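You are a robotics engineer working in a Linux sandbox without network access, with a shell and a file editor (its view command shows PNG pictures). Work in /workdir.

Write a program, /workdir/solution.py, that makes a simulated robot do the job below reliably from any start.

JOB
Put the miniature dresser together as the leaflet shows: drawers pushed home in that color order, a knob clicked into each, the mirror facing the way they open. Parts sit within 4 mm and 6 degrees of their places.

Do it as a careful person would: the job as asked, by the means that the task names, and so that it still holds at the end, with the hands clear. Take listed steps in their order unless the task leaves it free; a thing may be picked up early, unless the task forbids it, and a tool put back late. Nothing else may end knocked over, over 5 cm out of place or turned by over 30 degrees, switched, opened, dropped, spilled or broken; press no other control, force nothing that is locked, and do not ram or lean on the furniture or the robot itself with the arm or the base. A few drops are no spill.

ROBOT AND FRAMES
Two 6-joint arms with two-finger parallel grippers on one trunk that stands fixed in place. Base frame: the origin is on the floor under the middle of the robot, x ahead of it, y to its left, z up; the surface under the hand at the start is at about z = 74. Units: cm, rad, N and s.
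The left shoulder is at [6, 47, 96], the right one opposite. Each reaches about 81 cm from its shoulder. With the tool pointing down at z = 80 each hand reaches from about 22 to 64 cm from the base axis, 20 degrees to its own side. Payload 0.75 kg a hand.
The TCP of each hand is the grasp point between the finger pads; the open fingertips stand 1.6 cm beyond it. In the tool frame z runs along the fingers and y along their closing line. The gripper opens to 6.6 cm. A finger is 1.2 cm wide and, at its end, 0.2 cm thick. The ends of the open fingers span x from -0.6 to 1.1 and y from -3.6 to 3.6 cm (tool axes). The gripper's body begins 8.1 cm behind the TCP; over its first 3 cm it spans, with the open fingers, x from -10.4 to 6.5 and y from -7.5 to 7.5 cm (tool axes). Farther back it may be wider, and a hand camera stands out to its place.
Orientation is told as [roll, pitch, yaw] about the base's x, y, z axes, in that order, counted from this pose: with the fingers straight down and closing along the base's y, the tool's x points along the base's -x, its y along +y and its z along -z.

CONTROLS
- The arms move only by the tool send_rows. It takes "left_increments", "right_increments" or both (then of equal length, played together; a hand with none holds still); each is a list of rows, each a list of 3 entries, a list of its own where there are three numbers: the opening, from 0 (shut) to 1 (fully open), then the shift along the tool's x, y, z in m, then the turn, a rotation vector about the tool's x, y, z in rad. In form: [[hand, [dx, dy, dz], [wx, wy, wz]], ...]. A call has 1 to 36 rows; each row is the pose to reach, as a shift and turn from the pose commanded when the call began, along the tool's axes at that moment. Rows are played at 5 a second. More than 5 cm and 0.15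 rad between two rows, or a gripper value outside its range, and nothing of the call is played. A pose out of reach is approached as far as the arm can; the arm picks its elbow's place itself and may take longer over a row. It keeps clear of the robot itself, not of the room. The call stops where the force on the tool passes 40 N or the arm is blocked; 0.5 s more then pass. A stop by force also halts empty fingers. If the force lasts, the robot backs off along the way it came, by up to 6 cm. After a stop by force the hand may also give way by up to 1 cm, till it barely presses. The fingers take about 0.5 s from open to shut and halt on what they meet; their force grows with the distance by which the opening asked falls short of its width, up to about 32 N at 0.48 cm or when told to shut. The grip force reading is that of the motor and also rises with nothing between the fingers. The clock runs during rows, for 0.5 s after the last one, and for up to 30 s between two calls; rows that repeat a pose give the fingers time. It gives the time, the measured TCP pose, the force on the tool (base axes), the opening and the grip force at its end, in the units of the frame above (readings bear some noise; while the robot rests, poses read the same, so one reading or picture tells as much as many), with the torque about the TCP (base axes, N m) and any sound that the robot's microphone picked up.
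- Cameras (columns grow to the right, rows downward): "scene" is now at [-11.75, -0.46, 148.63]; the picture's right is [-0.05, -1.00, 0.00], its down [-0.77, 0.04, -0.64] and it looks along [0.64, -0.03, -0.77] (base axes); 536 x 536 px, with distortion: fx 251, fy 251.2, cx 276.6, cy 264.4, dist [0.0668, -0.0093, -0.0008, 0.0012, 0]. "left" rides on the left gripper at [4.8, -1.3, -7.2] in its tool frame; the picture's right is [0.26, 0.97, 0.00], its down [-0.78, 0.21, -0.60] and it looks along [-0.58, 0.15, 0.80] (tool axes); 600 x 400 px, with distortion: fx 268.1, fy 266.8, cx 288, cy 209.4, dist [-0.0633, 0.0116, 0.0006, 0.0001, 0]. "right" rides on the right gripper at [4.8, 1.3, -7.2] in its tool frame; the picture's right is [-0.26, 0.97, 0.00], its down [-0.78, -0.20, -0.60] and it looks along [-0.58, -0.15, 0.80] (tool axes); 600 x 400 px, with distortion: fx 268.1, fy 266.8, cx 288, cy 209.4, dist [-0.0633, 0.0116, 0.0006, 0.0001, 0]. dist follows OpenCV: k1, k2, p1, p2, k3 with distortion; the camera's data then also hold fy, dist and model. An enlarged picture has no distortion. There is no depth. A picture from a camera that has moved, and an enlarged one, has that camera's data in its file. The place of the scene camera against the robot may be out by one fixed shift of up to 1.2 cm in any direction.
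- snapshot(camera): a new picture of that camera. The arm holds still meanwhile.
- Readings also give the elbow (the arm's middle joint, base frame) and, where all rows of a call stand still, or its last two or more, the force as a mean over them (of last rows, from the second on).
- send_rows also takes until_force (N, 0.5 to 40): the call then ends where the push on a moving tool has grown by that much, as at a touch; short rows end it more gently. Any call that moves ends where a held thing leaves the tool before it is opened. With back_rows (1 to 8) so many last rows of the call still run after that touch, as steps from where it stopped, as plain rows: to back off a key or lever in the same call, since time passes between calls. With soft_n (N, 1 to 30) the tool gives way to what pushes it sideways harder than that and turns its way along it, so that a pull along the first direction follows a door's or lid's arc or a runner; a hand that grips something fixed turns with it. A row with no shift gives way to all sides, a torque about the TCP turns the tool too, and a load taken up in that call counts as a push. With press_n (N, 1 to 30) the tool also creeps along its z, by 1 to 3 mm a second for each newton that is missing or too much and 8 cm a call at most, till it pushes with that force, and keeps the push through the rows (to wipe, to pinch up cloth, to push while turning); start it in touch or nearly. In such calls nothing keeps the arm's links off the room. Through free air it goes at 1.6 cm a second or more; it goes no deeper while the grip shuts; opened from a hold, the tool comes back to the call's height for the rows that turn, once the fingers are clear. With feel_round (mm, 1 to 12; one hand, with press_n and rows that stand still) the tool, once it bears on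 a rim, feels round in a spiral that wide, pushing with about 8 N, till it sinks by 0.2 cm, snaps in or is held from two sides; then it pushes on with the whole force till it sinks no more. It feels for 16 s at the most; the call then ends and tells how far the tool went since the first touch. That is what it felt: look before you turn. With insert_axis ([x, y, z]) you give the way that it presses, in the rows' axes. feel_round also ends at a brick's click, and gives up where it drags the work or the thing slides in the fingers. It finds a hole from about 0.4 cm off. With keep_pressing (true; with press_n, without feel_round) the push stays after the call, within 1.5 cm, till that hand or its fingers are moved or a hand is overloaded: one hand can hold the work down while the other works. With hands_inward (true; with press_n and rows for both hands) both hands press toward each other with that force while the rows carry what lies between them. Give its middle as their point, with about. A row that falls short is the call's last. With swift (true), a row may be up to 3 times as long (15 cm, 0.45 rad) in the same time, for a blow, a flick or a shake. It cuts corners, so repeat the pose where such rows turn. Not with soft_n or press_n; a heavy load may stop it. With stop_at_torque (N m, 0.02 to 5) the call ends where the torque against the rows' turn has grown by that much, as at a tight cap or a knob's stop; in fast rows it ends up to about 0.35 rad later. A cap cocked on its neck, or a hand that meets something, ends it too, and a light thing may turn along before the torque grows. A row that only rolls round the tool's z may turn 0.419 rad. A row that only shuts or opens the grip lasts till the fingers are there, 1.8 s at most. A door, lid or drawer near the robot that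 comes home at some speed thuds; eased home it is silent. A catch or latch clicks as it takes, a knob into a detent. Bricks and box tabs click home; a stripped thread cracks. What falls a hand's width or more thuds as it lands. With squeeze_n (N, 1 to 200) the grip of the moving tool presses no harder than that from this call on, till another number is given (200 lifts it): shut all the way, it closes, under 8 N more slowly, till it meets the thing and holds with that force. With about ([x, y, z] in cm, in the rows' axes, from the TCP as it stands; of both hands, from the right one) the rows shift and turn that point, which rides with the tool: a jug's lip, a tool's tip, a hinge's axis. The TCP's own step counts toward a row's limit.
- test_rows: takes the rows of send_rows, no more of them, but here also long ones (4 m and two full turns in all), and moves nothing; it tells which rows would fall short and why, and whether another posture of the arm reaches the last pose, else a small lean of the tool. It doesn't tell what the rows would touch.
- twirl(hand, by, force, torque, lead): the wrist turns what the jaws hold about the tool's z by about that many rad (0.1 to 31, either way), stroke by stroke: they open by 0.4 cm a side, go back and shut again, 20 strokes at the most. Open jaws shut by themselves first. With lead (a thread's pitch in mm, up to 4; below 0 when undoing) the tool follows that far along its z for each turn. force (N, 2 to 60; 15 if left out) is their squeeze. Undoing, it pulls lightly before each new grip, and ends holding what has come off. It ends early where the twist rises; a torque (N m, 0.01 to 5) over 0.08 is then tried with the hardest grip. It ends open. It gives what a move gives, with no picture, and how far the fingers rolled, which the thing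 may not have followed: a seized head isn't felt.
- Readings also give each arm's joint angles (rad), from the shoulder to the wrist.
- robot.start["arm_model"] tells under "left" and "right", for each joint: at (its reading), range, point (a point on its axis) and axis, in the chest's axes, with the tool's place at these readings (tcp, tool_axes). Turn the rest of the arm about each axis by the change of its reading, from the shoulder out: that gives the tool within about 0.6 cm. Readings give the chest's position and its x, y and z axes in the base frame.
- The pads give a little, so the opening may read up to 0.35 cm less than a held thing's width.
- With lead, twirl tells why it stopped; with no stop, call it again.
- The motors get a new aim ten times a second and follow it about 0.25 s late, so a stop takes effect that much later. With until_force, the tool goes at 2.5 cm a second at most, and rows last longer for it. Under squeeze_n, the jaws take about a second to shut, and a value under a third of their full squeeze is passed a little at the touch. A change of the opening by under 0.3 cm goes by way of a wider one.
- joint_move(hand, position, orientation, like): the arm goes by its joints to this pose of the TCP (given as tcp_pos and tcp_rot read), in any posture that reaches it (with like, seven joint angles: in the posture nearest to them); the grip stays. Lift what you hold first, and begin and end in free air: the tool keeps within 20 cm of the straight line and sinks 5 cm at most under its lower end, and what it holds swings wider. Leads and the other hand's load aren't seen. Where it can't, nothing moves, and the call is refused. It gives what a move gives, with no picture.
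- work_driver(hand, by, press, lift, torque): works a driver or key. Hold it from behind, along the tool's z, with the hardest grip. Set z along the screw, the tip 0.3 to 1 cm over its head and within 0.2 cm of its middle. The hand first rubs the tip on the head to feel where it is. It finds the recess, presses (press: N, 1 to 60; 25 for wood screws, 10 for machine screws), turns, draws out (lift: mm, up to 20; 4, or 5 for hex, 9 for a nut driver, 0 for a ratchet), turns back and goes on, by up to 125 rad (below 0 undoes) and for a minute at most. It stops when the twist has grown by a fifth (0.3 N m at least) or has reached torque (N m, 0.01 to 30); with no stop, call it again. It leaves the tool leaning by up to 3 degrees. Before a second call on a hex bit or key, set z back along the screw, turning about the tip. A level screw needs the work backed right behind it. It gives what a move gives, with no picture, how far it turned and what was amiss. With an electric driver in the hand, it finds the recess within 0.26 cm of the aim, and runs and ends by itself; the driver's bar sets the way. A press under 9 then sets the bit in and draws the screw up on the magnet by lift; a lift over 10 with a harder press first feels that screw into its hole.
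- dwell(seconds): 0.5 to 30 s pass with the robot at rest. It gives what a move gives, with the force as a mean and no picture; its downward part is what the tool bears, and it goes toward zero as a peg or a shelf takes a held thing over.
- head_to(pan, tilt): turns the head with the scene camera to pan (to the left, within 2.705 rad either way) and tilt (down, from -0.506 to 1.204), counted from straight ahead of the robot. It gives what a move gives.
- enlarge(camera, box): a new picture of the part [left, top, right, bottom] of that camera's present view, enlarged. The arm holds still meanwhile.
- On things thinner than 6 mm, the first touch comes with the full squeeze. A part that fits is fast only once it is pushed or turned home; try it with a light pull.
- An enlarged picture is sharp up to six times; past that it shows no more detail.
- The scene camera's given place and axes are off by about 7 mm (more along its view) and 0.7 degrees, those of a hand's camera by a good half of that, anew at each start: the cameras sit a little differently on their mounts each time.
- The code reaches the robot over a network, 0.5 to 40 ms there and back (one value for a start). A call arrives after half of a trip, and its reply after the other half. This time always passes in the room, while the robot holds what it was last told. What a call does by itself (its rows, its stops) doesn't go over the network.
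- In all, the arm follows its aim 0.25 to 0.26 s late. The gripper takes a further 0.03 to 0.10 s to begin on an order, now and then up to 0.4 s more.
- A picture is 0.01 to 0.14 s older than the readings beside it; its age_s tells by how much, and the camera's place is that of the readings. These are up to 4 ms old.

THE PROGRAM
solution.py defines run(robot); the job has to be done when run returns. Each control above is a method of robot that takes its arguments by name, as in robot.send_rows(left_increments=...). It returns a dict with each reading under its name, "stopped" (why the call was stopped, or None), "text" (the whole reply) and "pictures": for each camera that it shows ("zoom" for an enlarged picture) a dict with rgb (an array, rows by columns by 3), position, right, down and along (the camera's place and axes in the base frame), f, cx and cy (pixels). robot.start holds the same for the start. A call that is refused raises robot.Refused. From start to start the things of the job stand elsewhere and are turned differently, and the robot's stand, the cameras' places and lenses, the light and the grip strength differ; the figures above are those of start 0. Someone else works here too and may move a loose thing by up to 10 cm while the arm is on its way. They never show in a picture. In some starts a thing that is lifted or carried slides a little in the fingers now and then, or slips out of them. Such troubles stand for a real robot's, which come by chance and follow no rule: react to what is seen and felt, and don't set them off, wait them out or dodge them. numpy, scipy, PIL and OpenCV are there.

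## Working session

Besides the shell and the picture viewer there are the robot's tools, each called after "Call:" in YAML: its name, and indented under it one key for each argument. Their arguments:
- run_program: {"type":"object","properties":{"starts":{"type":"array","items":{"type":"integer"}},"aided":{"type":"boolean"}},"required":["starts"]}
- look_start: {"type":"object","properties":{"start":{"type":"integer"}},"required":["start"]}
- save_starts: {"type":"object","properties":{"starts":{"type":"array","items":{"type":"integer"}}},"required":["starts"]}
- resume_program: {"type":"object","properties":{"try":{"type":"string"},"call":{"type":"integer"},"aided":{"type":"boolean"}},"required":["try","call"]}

Start 0 reads:
t: 0.0
left_tcp_pos: [26.92, 10.72, 109.48]
left_tcp_rot: [0.017, 0.01, -0.003]
left_ft_force: [0.3, -0.5, 0.1]
left_moment: [0.0, -0.02, -0.01]
left_gripper_width: 6.59
left_grip_force: 0.0
left_joint angles: [1.047, 0.237, 0.0, 1.143, 0.002, 1.782, 1.044]
left_elbow: [12.39, 35.89, 123.81]
right_tcp_pos: [31.97, -15.11, 105.37]
right_tcp_rot: [-0.015, 0.012, 0.005]
right_ft_force: [-0.4, 0.7, -0.2]
right_moment: [-0.04, 0.05, -0.01]
right_gripper_width: 6.59
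right_grip_force: 0.0
right_joint angles: [0.887, 0.192, 0.0, 1.346, 0.0, 1.627, 0.881]
right_elbow: [13.3, -38.0, 124.29]
chest position: [0.01, -0.02, 96.0]
chest axes: [[1.0, 0.0004, 0.0], [-0.0004, 1.0, 0.0], [0.0, 0.0, 1.0]]
head pan, tilt: [-0.052, 0.878]
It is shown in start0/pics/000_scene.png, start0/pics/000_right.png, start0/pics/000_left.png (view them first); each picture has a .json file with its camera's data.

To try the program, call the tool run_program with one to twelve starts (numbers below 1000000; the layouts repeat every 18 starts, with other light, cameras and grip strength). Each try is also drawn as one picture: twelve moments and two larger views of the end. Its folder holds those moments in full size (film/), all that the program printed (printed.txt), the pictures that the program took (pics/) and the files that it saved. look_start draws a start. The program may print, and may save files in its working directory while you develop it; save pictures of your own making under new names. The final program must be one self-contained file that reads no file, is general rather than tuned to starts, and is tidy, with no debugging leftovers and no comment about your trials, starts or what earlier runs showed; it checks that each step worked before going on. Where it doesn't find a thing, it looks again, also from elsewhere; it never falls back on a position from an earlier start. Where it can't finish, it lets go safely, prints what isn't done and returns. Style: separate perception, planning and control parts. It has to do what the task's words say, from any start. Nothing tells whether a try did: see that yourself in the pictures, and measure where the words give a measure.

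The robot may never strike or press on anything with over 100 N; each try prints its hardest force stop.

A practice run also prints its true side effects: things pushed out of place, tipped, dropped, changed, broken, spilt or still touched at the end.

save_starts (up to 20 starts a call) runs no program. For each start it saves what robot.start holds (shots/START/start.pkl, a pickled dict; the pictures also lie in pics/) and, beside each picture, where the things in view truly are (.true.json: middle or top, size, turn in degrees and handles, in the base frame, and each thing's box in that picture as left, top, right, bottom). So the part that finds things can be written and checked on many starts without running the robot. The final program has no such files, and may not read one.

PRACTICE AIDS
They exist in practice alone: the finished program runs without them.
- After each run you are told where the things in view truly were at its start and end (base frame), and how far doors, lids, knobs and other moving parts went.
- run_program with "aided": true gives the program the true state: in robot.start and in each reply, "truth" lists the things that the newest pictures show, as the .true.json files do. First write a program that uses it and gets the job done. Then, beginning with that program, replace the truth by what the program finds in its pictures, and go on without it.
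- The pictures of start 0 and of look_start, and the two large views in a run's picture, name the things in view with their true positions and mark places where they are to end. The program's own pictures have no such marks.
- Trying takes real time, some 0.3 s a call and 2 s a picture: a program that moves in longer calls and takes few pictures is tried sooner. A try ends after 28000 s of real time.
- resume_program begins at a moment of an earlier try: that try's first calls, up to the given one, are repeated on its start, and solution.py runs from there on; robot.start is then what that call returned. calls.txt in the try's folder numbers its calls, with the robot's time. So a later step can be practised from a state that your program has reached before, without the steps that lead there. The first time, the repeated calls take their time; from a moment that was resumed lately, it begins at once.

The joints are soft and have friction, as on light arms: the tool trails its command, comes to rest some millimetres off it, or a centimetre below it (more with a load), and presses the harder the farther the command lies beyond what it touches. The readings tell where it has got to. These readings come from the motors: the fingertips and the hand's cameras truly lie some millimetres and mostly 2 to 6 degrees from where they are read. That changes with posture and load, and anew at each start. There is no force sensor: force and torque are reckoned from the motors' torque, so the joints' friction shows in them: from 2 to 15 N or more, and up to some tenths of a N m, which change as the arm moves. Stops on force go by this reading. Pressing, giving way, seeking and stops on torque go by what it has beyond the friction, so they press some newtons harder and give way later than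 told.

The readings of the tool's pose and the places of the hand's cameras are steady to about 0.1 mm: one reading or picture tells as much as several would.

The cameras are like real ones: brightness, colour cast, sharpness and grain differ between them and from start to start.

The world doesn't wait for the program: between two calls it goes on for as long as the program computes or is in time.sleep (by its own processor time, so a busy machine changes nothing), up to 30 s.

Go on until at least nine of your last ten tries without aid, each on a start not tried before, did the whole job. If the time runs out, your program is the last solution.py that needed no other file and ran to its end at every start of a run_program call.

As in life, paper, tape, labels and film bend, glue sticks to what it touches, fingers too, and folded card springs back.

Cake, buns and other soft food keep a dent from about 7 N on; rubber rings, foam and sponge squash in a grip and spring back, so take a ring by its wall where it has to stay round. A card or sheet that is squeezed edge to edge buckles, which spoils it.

```bash
cd /workdir; ls -laR . | head -50; nproc; free -g; python3 -c "import cv2, numpy, scipy, PIL; print(cv2.__version__, numpy.__version__, scipy.__version__, PIL.__version__)"; python3 --version
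```

```text
.:
total 16
drwxr-xr-x  4 agent agent 4096 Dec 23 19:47 .
drwxr-xr-x 22 root  root  4096 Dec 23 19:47 ..
drwxr-xr-x  2 agent agent 4096 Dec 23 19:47 pics
drwxr-xr-x  3 agent agent 4096 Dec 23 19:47 start0

./pics:
total 8
drwxr-xr-x 2 agent agent 4096 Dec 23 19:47 .
drwxr-xr-x 4 agent agent 4096 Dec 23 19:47 ..

./start0:
total 12
drwxr-xr-x 3 agent agent 4096 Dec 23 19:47 .
drwxr-xr-x 4 agent agent 4096 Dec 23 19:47 ..
drwxr-xr-x 2 agent agent 4096 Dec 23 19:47 pics

./start0/pics:
total 1204
drwxr-xr-x 2 agent agent   4096 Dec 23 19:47 .
drwxr-xr-x 3 agent agent   4096 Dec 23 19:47 ..
-rw-r--r-- 1 agent agent    272 Jan  1  1970 000_left.json
-rw-r--r-- 1 agent agent 395498 Jan  1  1970 000_left.png
-rw-r--r-- 1 agent agent    277 Jan  1  1970 000_right.json
-rw-r--r-- 1 agent agent 361358 Jan  1  1970 000_right.png
-rw-r--r-- 1 agent agent    277 Jan  1  1970 000_scene.json
-rw-r--r-- 1 agent agent 448102 Jan  1  1970 000_scene.png
2
               total        used        free      shared  buff/cache   available
Mem:               3           0           3           0           0           3
Swap:              0           0           0
4.12.0 2.3.5 1.16.1 12.3.0
Python 3.13.15
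```

View /workdir/start0/pics/000_scene.png

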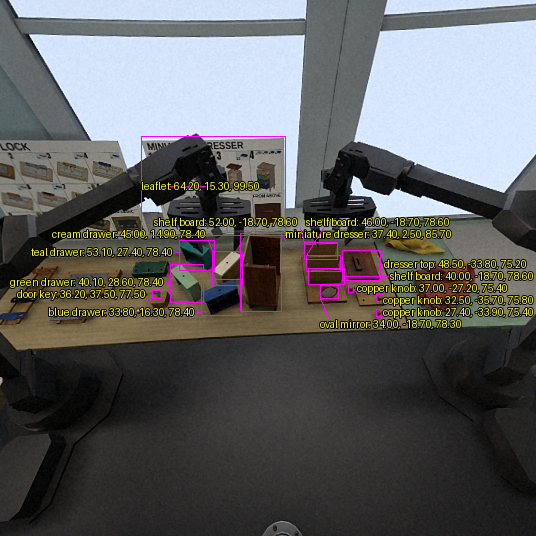

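View /workdir/start0/pics/000_right.png

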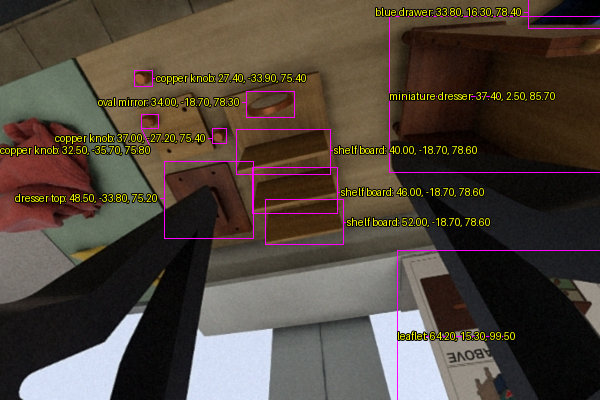

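View /workdir/start0/pics/000_left.png

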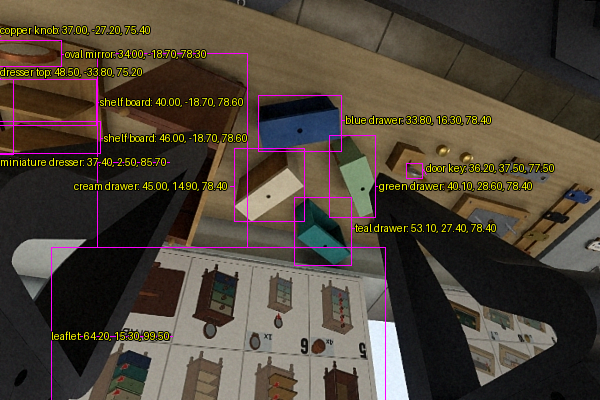

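Call:
save_starts:
  starts: [0,1,2,3,4,5,6,7,8,9,10,11,12,13,14,15,16,17]

```text
shots/0: start.pkl, pics/000_scene.true.json, pics/000_right.true.json, pics/000_left.true.json
shots/1: start.pkl, pics/000_scene.true.json, pics/000_right.true.json, pics/000_left.true.json
shots/2: start.pkl, pics/000_scene.true.json, pics/000_right.true.json, pics/000_left.true.json
shots/3: start.pkl, pics/000_scene.true.json, pics/000_right.true.json, pics/000_left.true.json
shots/4: start.pkl, pics/000_scene.true.json, pics/000_right.true.json, pics/000_left.true.json
shots/5: start.pkl, pics/000_scene.true.json, pics/000_right.true.json, pics/000_left.true.json
shots/6: start.pkl, pics/000_scene.true.json, pics/000_right.true.json, pics/000_left.true.json
shots/7: start.pkl, pics/000_scene.true.json, pics/000_right.true.json, pics/000_left.true.json
shots/8: start.pkl, pics/000_scene.true.json, pics/000_right.true.json, pics/000_left.true.json
shots/9: start.pkl, pics/000_scene.true.json, pics/000_right.true.json, pics/000_left.true.json
shots/10: start.pkl, pics/000_scene.true.json, pics/000_right.true.json, pics/000_left.true.json
shots/11: start.pkl, pics/000_scene.true.json, pics/000_right.true.json, pics/000_left.true.json
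shots/12: start.pkl, pics/000_scene.true.json, pics/000_right.true.json, pics/000_left.true.json
shots/13: start.pkl, pics/000_scene.true.json, pics/000_right.true.json, pics/000_left.true.json
shots/14: start.pkl, pics/000_scene.true.json, pics/000_right.true.json, pics/000_left.true.json
shots/15: start.pkl, pics/000_scene.true.json, pics/000_right.true.json, pics/000_left.true.json
shots/16: start.pkl, pics/000_scene.true.json, pics/000_right.true.json, pics/000_left.true.json
shots/17: start.pkl, pics/000_scene.true.json, pics/000_right.true.json, pics/000_left.true.json
```

```bash
cd /workdir; cat start0/pics/*.json
```

```text
{"position": [22.12, 9.39, 116.81], "right": [-0.2533, 0.9672, 0.0193], "down": [0.7827, 0.1932, 0.5916], "along": [0.5685, 0.165, -0.8059], "f": 268.1, "cx": 288.0, "cy": 209.4, "fy": 266.8, "dist": [-0.0633, 0.0116, 0.0006, 0.0001, 0], "model": "radial", "age_s": 0.086}{"position": [27.18, -13.76, 112.68], "right": [0.2498, 0.9681, -0.0193], "down": [0.7847, -0.1908, 0.5898], "along": [0.5673, -0.1624, -0.8073], "f": 268.1, "cx": 288.0, "cy": 209.4, "fy": 266.8, "dist": [-0.0633, 0.0116, 0.0006, 0.0001, 0], "model": "radial", "age_s": 0.114}{"position": [-11.75, -0.46, 148.63], "right": [-0.0512, -0.9987, 0.0], "down": [-0.7681, 0.0394, -0.6391], "along": [0.6383, -0.0327, -0.7691], "f": 251.0, "cx": 276.6, "cy": 264.4, "fy": 251.2, "dist": [0.0668, -0.0093, -0.0008, 0.0012, 0], "model": "radial", "age_s": 0.111}
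```

```bash
cd /workdir; ls shots/0 shots/0/pics; cat shots/0/pics/000_scene.true.json; echo; python3 -c "
import pickle
d=pickle.load(open('shots/0/start.pkl','rb'))
for k,v in d.items():
    if k=='pictures':
        for c,p in v.items(): print(c,{a:(b if a!='rgb' else b.shape) for a,b in p.items()})
    else: print(k,':',v)
"
```

```text
shots/0:
pics
start.pkl

shots/0/pics:
000_left.json
000_left.png
000_left.true.json
000_right.json
000_right.png
000_right.true.json
000_scene.json
000_scene.png
000_scene.true.json
{"time_s": 0.0, "things": [{"name": "miniature dresser", "centre": [37.4, 2.5, 85.7], "size": [13.4, 10.2, 23.4], "yaw": -9.0, "tilt": 0, "foot_top_z": [74.0, 97.3], "box": [240, 233, 281, 311]}, {"name": "shelf board", "centre": [40.0, -18.7, 78.6], "size": [11.5, 8.9, 0.5], "yaw": -90.0, "tilt": 90, "foot_top_z": [74.2, 83.1], "box": [308, 268, 344, 284]}, {"name": "shelf board", "centre": [46.0, -18.7, 78.6], "size": [11.5, 8.9, 0.5], "yaw": -90.0, "tilt": 90, "foot_top_z": [74.2, 83.1], "box": [306, 255, 340, 271]}, {"name": "shelf board", "centre": [52.0, -18.7, 78.6], "size": [11.5, 8.9, 0.5], "yaw": -90.0, "tilt": 90, "foot_top_z": [74.2, 83.1], "box": [304, 242, 337, 259]}, {"name": "dresser top", "centre": [48.5, -33.8, 75.2], "size": [14.0, 10.9, 2.4], "yaw": -2.0, "tilt": 0, "foot_top_z": [74.0, 76.4], "box": [342, 250, 380, 280]}, {"name": "oval mirror", "centre": [34.0, -18.7, 78.3], "size": [5.8, 0.8, 8.1], "yaw": -90.0, "tilt": 0, "foot_top_z": [74.3, 82.4], "box": [320, 285, 338, 298]}, {"name": "blue drawer", "centre": [33.8, 16.3, 78.4], "size": [10.6, 4.0, 8.9], "yaw": 115.0, "tilt": 0, "foot_top_z": [74.0, 82.9], "box": [201, 279, 241, 315]}, {"name": "teal drawer", "centre": [53.1, 27.4, 78.4], "size": [10.6, 4.0, 8.9], "yaw": 60.0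, "tilt": 0, "foot_top_z": [74.0, 82.9], "box": [179, 240, 214, 270]}, {"name": "green drawer", "centre": [40.1, 28.6, 78.4], "size": [10.6, 4.0, 8.9], "yaw": 42.0, "tilt": 0, "foot_top_z": [74.0, 82.9], "box": [170, 264, 203, 302]}, {"name": "cream drawer", "centre": [45.0, 14.9, 78.4], "size": [10.6, 4.0, 8.9], "yaw": -36.0, "tilt": 0, "foot_top_z": [74.0, 82.9], "box": [212, 251, 242, 285]}, {"name": "copper knob", "centre": [37.0, -27.2, 75.4], "size": [1.7, 1.7, 2.8], "yaw": 13.0, "tilt": 0, "foot_top_z": [74.0, 76.7], "box": [348, 285, 353, 292]}, {"name": "copper knob", "centre": [32.5, -35.7, 75.8], "size": [1.7, 1.7, 2.8], "yaw": 90.0, "tilt": 0, "foot_top_z": [74.4, 77.1], "box": [376, 294, 383, 301]}, {"name": "copper knob", "centre": [27.4, -33.9, 75.4], "size": [1.7, 1.7, 2.8], "yaw": -15.0, "tilt": 0, "foot_top_z": [74.0, 76.7], "box": [376, 309, 382, 316]}, {"name": "leaflet", "centre": [64.2, 15.3, 99.5], "size": [42.0, 13.6, 29.0], "yaw": -90.0, "tilt": 0, "foot_top_z": [85.0, 114.0], "box": [141, 136, 285, 235]}, {"name": "door key", "centre": [36.2, 37.5, 77.5], "size": [2.6, 1.5, 6.7], "yaw": -90.0, "tilt": 0, "foot_top_z": [74.2, 80.9], "box": [152, 290, 161, 298]}]}
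stopped : None
text : t: 0.0
left_tcp_pos: [26.92, 10.72, 109.48]
left_tcp_rot: [0.017, 0.01, -0.003]
left_ft_force: [0.3, -0.5, 0.1]
left_moment: [0.0, -0.02, -0.01]
left_gripper_width: 6.59
left_grip_force: 0.0
left_joint angles: [1.047, 0.237, 0.0, 1.143, 0.002, 1.782, 1.044]
left_elbow: [12.39, 35.89, 123.81]
right_tcp_pos: [31.97, -15.11, 105.37]
right_tcp_rot: [-0.015, 0.012, 0.005]
right_ft_force: [-0.4, 0.7, -0.2]
right_moment: [-0.04, 0.05, -0.01]
right_gripper_width: 6.59
right_grip_force: 0.0
right_joint angles: [0.887, 0.192, 0.0, 1.346, 0.0, 1.627, 0.881]
right_elbow: [13.3, -38.0, 124.29]
chest position: [0.01, -0.02, 96.0]
chest axes: [[1.0, 0.0004, 0.0], [-0.0004, 1.0, 0.0], [0.0, 0.0, 1.0]]
head pan, tilt: [-0.052, 0.878]
t : 0.0
left_tcp_pos : [26.92, 10.72, 109.48]
left_tcp_rot : [0.017, 0.01, -0.003]
left_ft_force : [0.3, -0.5, 0.1]
left_moment : [0.0, -0.02, -0.01]
left_gripper_width : 6.59
left_grip_force : 0.0
left_joint angles : [1.047, 0.237, 0.0, 1.143, 0.002, 1.782, 1.044]
left_elbow : [12.39, 35.89, 123.81]
right_tcp_pos : [31.97, -15.11, 105.37]
right_tcp_rot : [-0.015, 0.012, 0.005]
right_ft_force : [-0.4, 0.7, -0.2]
right_moment : [-0.04, 0.05, -0.01]
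right_gripper_width : 6.59
right_grip_force : 0.0
right_joint angles : [0.887, 0.192, 0.0, 1.346, 0.0, 1.627, 0.881]
right_elbow : [13.3, -38.0, 124.29]
chest position : [0.01, -0.02, 96.0]
chest axes : [[1.0, 0.0004, 0.0], [-0.0004, 1.0, 0.0], [0.0, 0.0, 1.0]]
head pan, tilt : [-0.052, 0.878]
scene {'position': array([-11.75,  -0.46, 148.63]), 'right': array([-0.0512, -0.9987,  0.    ]), 'down': array([-0.7681,  0.0394, -0.6391]), 'along': array([ 0.6383, -0.0327, -0.7691]), 'f': 251.0, 'cx': 276.6, 'cy': 264.4, 'fy': 251.2, 'dist': array([ 0.0668, -0.0093, -0.0008,  0.0012,  0.    ]), 'model': 'radial', 'age_s': 0.111, 'rgb': (536, 536, 3)}
right {'position': array([ 27.18, -13.76, 112.68]), 'right': array([ 0.2498,  0.9681, -0.0193]), 'down': array([ 0.7847, -0.1908,  0.5898]), 'along': array([ 0.5673, -0.1624, -0.8073]), 'f': 268.1, 'cx': 288.0, 'cy': 209.4, 'fy': 266.8, 'dist': array([-0.0633,  0.0116,  0.0006,  0.0001,  0.    ]), 'model': 'radial', 'age_s': 0.114, 'rgb': (400, 600, 3)}
left {'position': array([ 22.12,   9.39, 116.81]), 'right': array([-0.2533,  0.9672,  0.0193]), 'down': array([0.7827, 0.1932, 0.5916]), 'along': array([ 0.5685,  0.165 , -0.8059]), 'f': 268.1, 'cx': 288.0, 'cy': 209.4, 'fy': 266.8, 'dist': array([-0.0633,  0.0116,  0.0006,  0.0001,  0.    ]), 'model': 'radial', 'age_s': 0.086, 'rgb': (400, 600, 3)}
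arm_model : {'left': {'at': [1.04772, 0.23736, 0.0, 1.14267, 0.00087, 1.78233, 1.04318], 'range': [[-3.05433, 3.05433], [-1.81514, 1.22173], [0.0, 0.0], [0.03491, 3.10669], [-3.05433, 3.05433], [-1.8326, 2.19911], [-3.05433, 3.05433]], 'point': [[6.0, 47.0, -4.81], [6.0, 47.0, 0.0], [6.0, 47.0, 0.0], [12.41, 35.87, 27.76], [22.22, 18.86, 31.55], [27.13, 10.36, 33.45], [27.01, 10.54, 22.97]], 'axis': [[0.0, 0.0, -1.0], [0.8663, 0.4995, 0.0], [0.0, 0.0, 0.0], [0.8663, 0.4995, 0.0], [-0.4904, 0.8506, -0.1896], [0.8664, 0.4993, -0.0009], [0.0112, -0.0176, 0.9998]], 'slides': [False, False, False, False, False, False, False], 'tcp': [26.91, 10.71, 13.48], 'tool_axes': [[-0.9999, 0.0039, 0.0104], [0.0041, 0.9998, 0.0175], [-0.0104, 0.0176, -0.9998]]}, 'right': {'at': [0.8875, 0.19181, 0.0, 1.34495, 0.00017, 1.62612, 0.88139], 'range': [[-3.05433, 3.05433], [-1.81514, 1.22173], [0.0, 0.0], [0.03491, 3.10669], [-3.05433, 3.05433], [-1.8326, 2.19911], [-3.05433, 3.05433]], 'point': [[6.0, -47.0, -4.8], [6.0, -47.0, 0.0], [6.0, -47.0, 0.0], [13.3, -38.03, 28.32], [25.92, -22.53, 29.0], [32.23, -14.78, 29.34], [32.09, -14.96, 18.86]], 'axis': [[0.0, 0.0, 1.0], [-0.7754, 0.6314, 0.0], [0.0, 0.0, 0.0], [-0.7754, 0.6314, 0.0], [0.6311, 0.775, 0.034], [-0.7754, 0.6314, 0.0002], [-0.0136, -0.0164, -0.9998]], 'slides': [False, False, False, False, False, False, False], 'tcp': [31.97, -15.11, 9.37], 'tool_axes': [[-0.9999, -0.0051, 0.0129], [-0.0053, 0.9999, -0.0163], [-0.0128, -0.0164, -0.9998]]}}
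```

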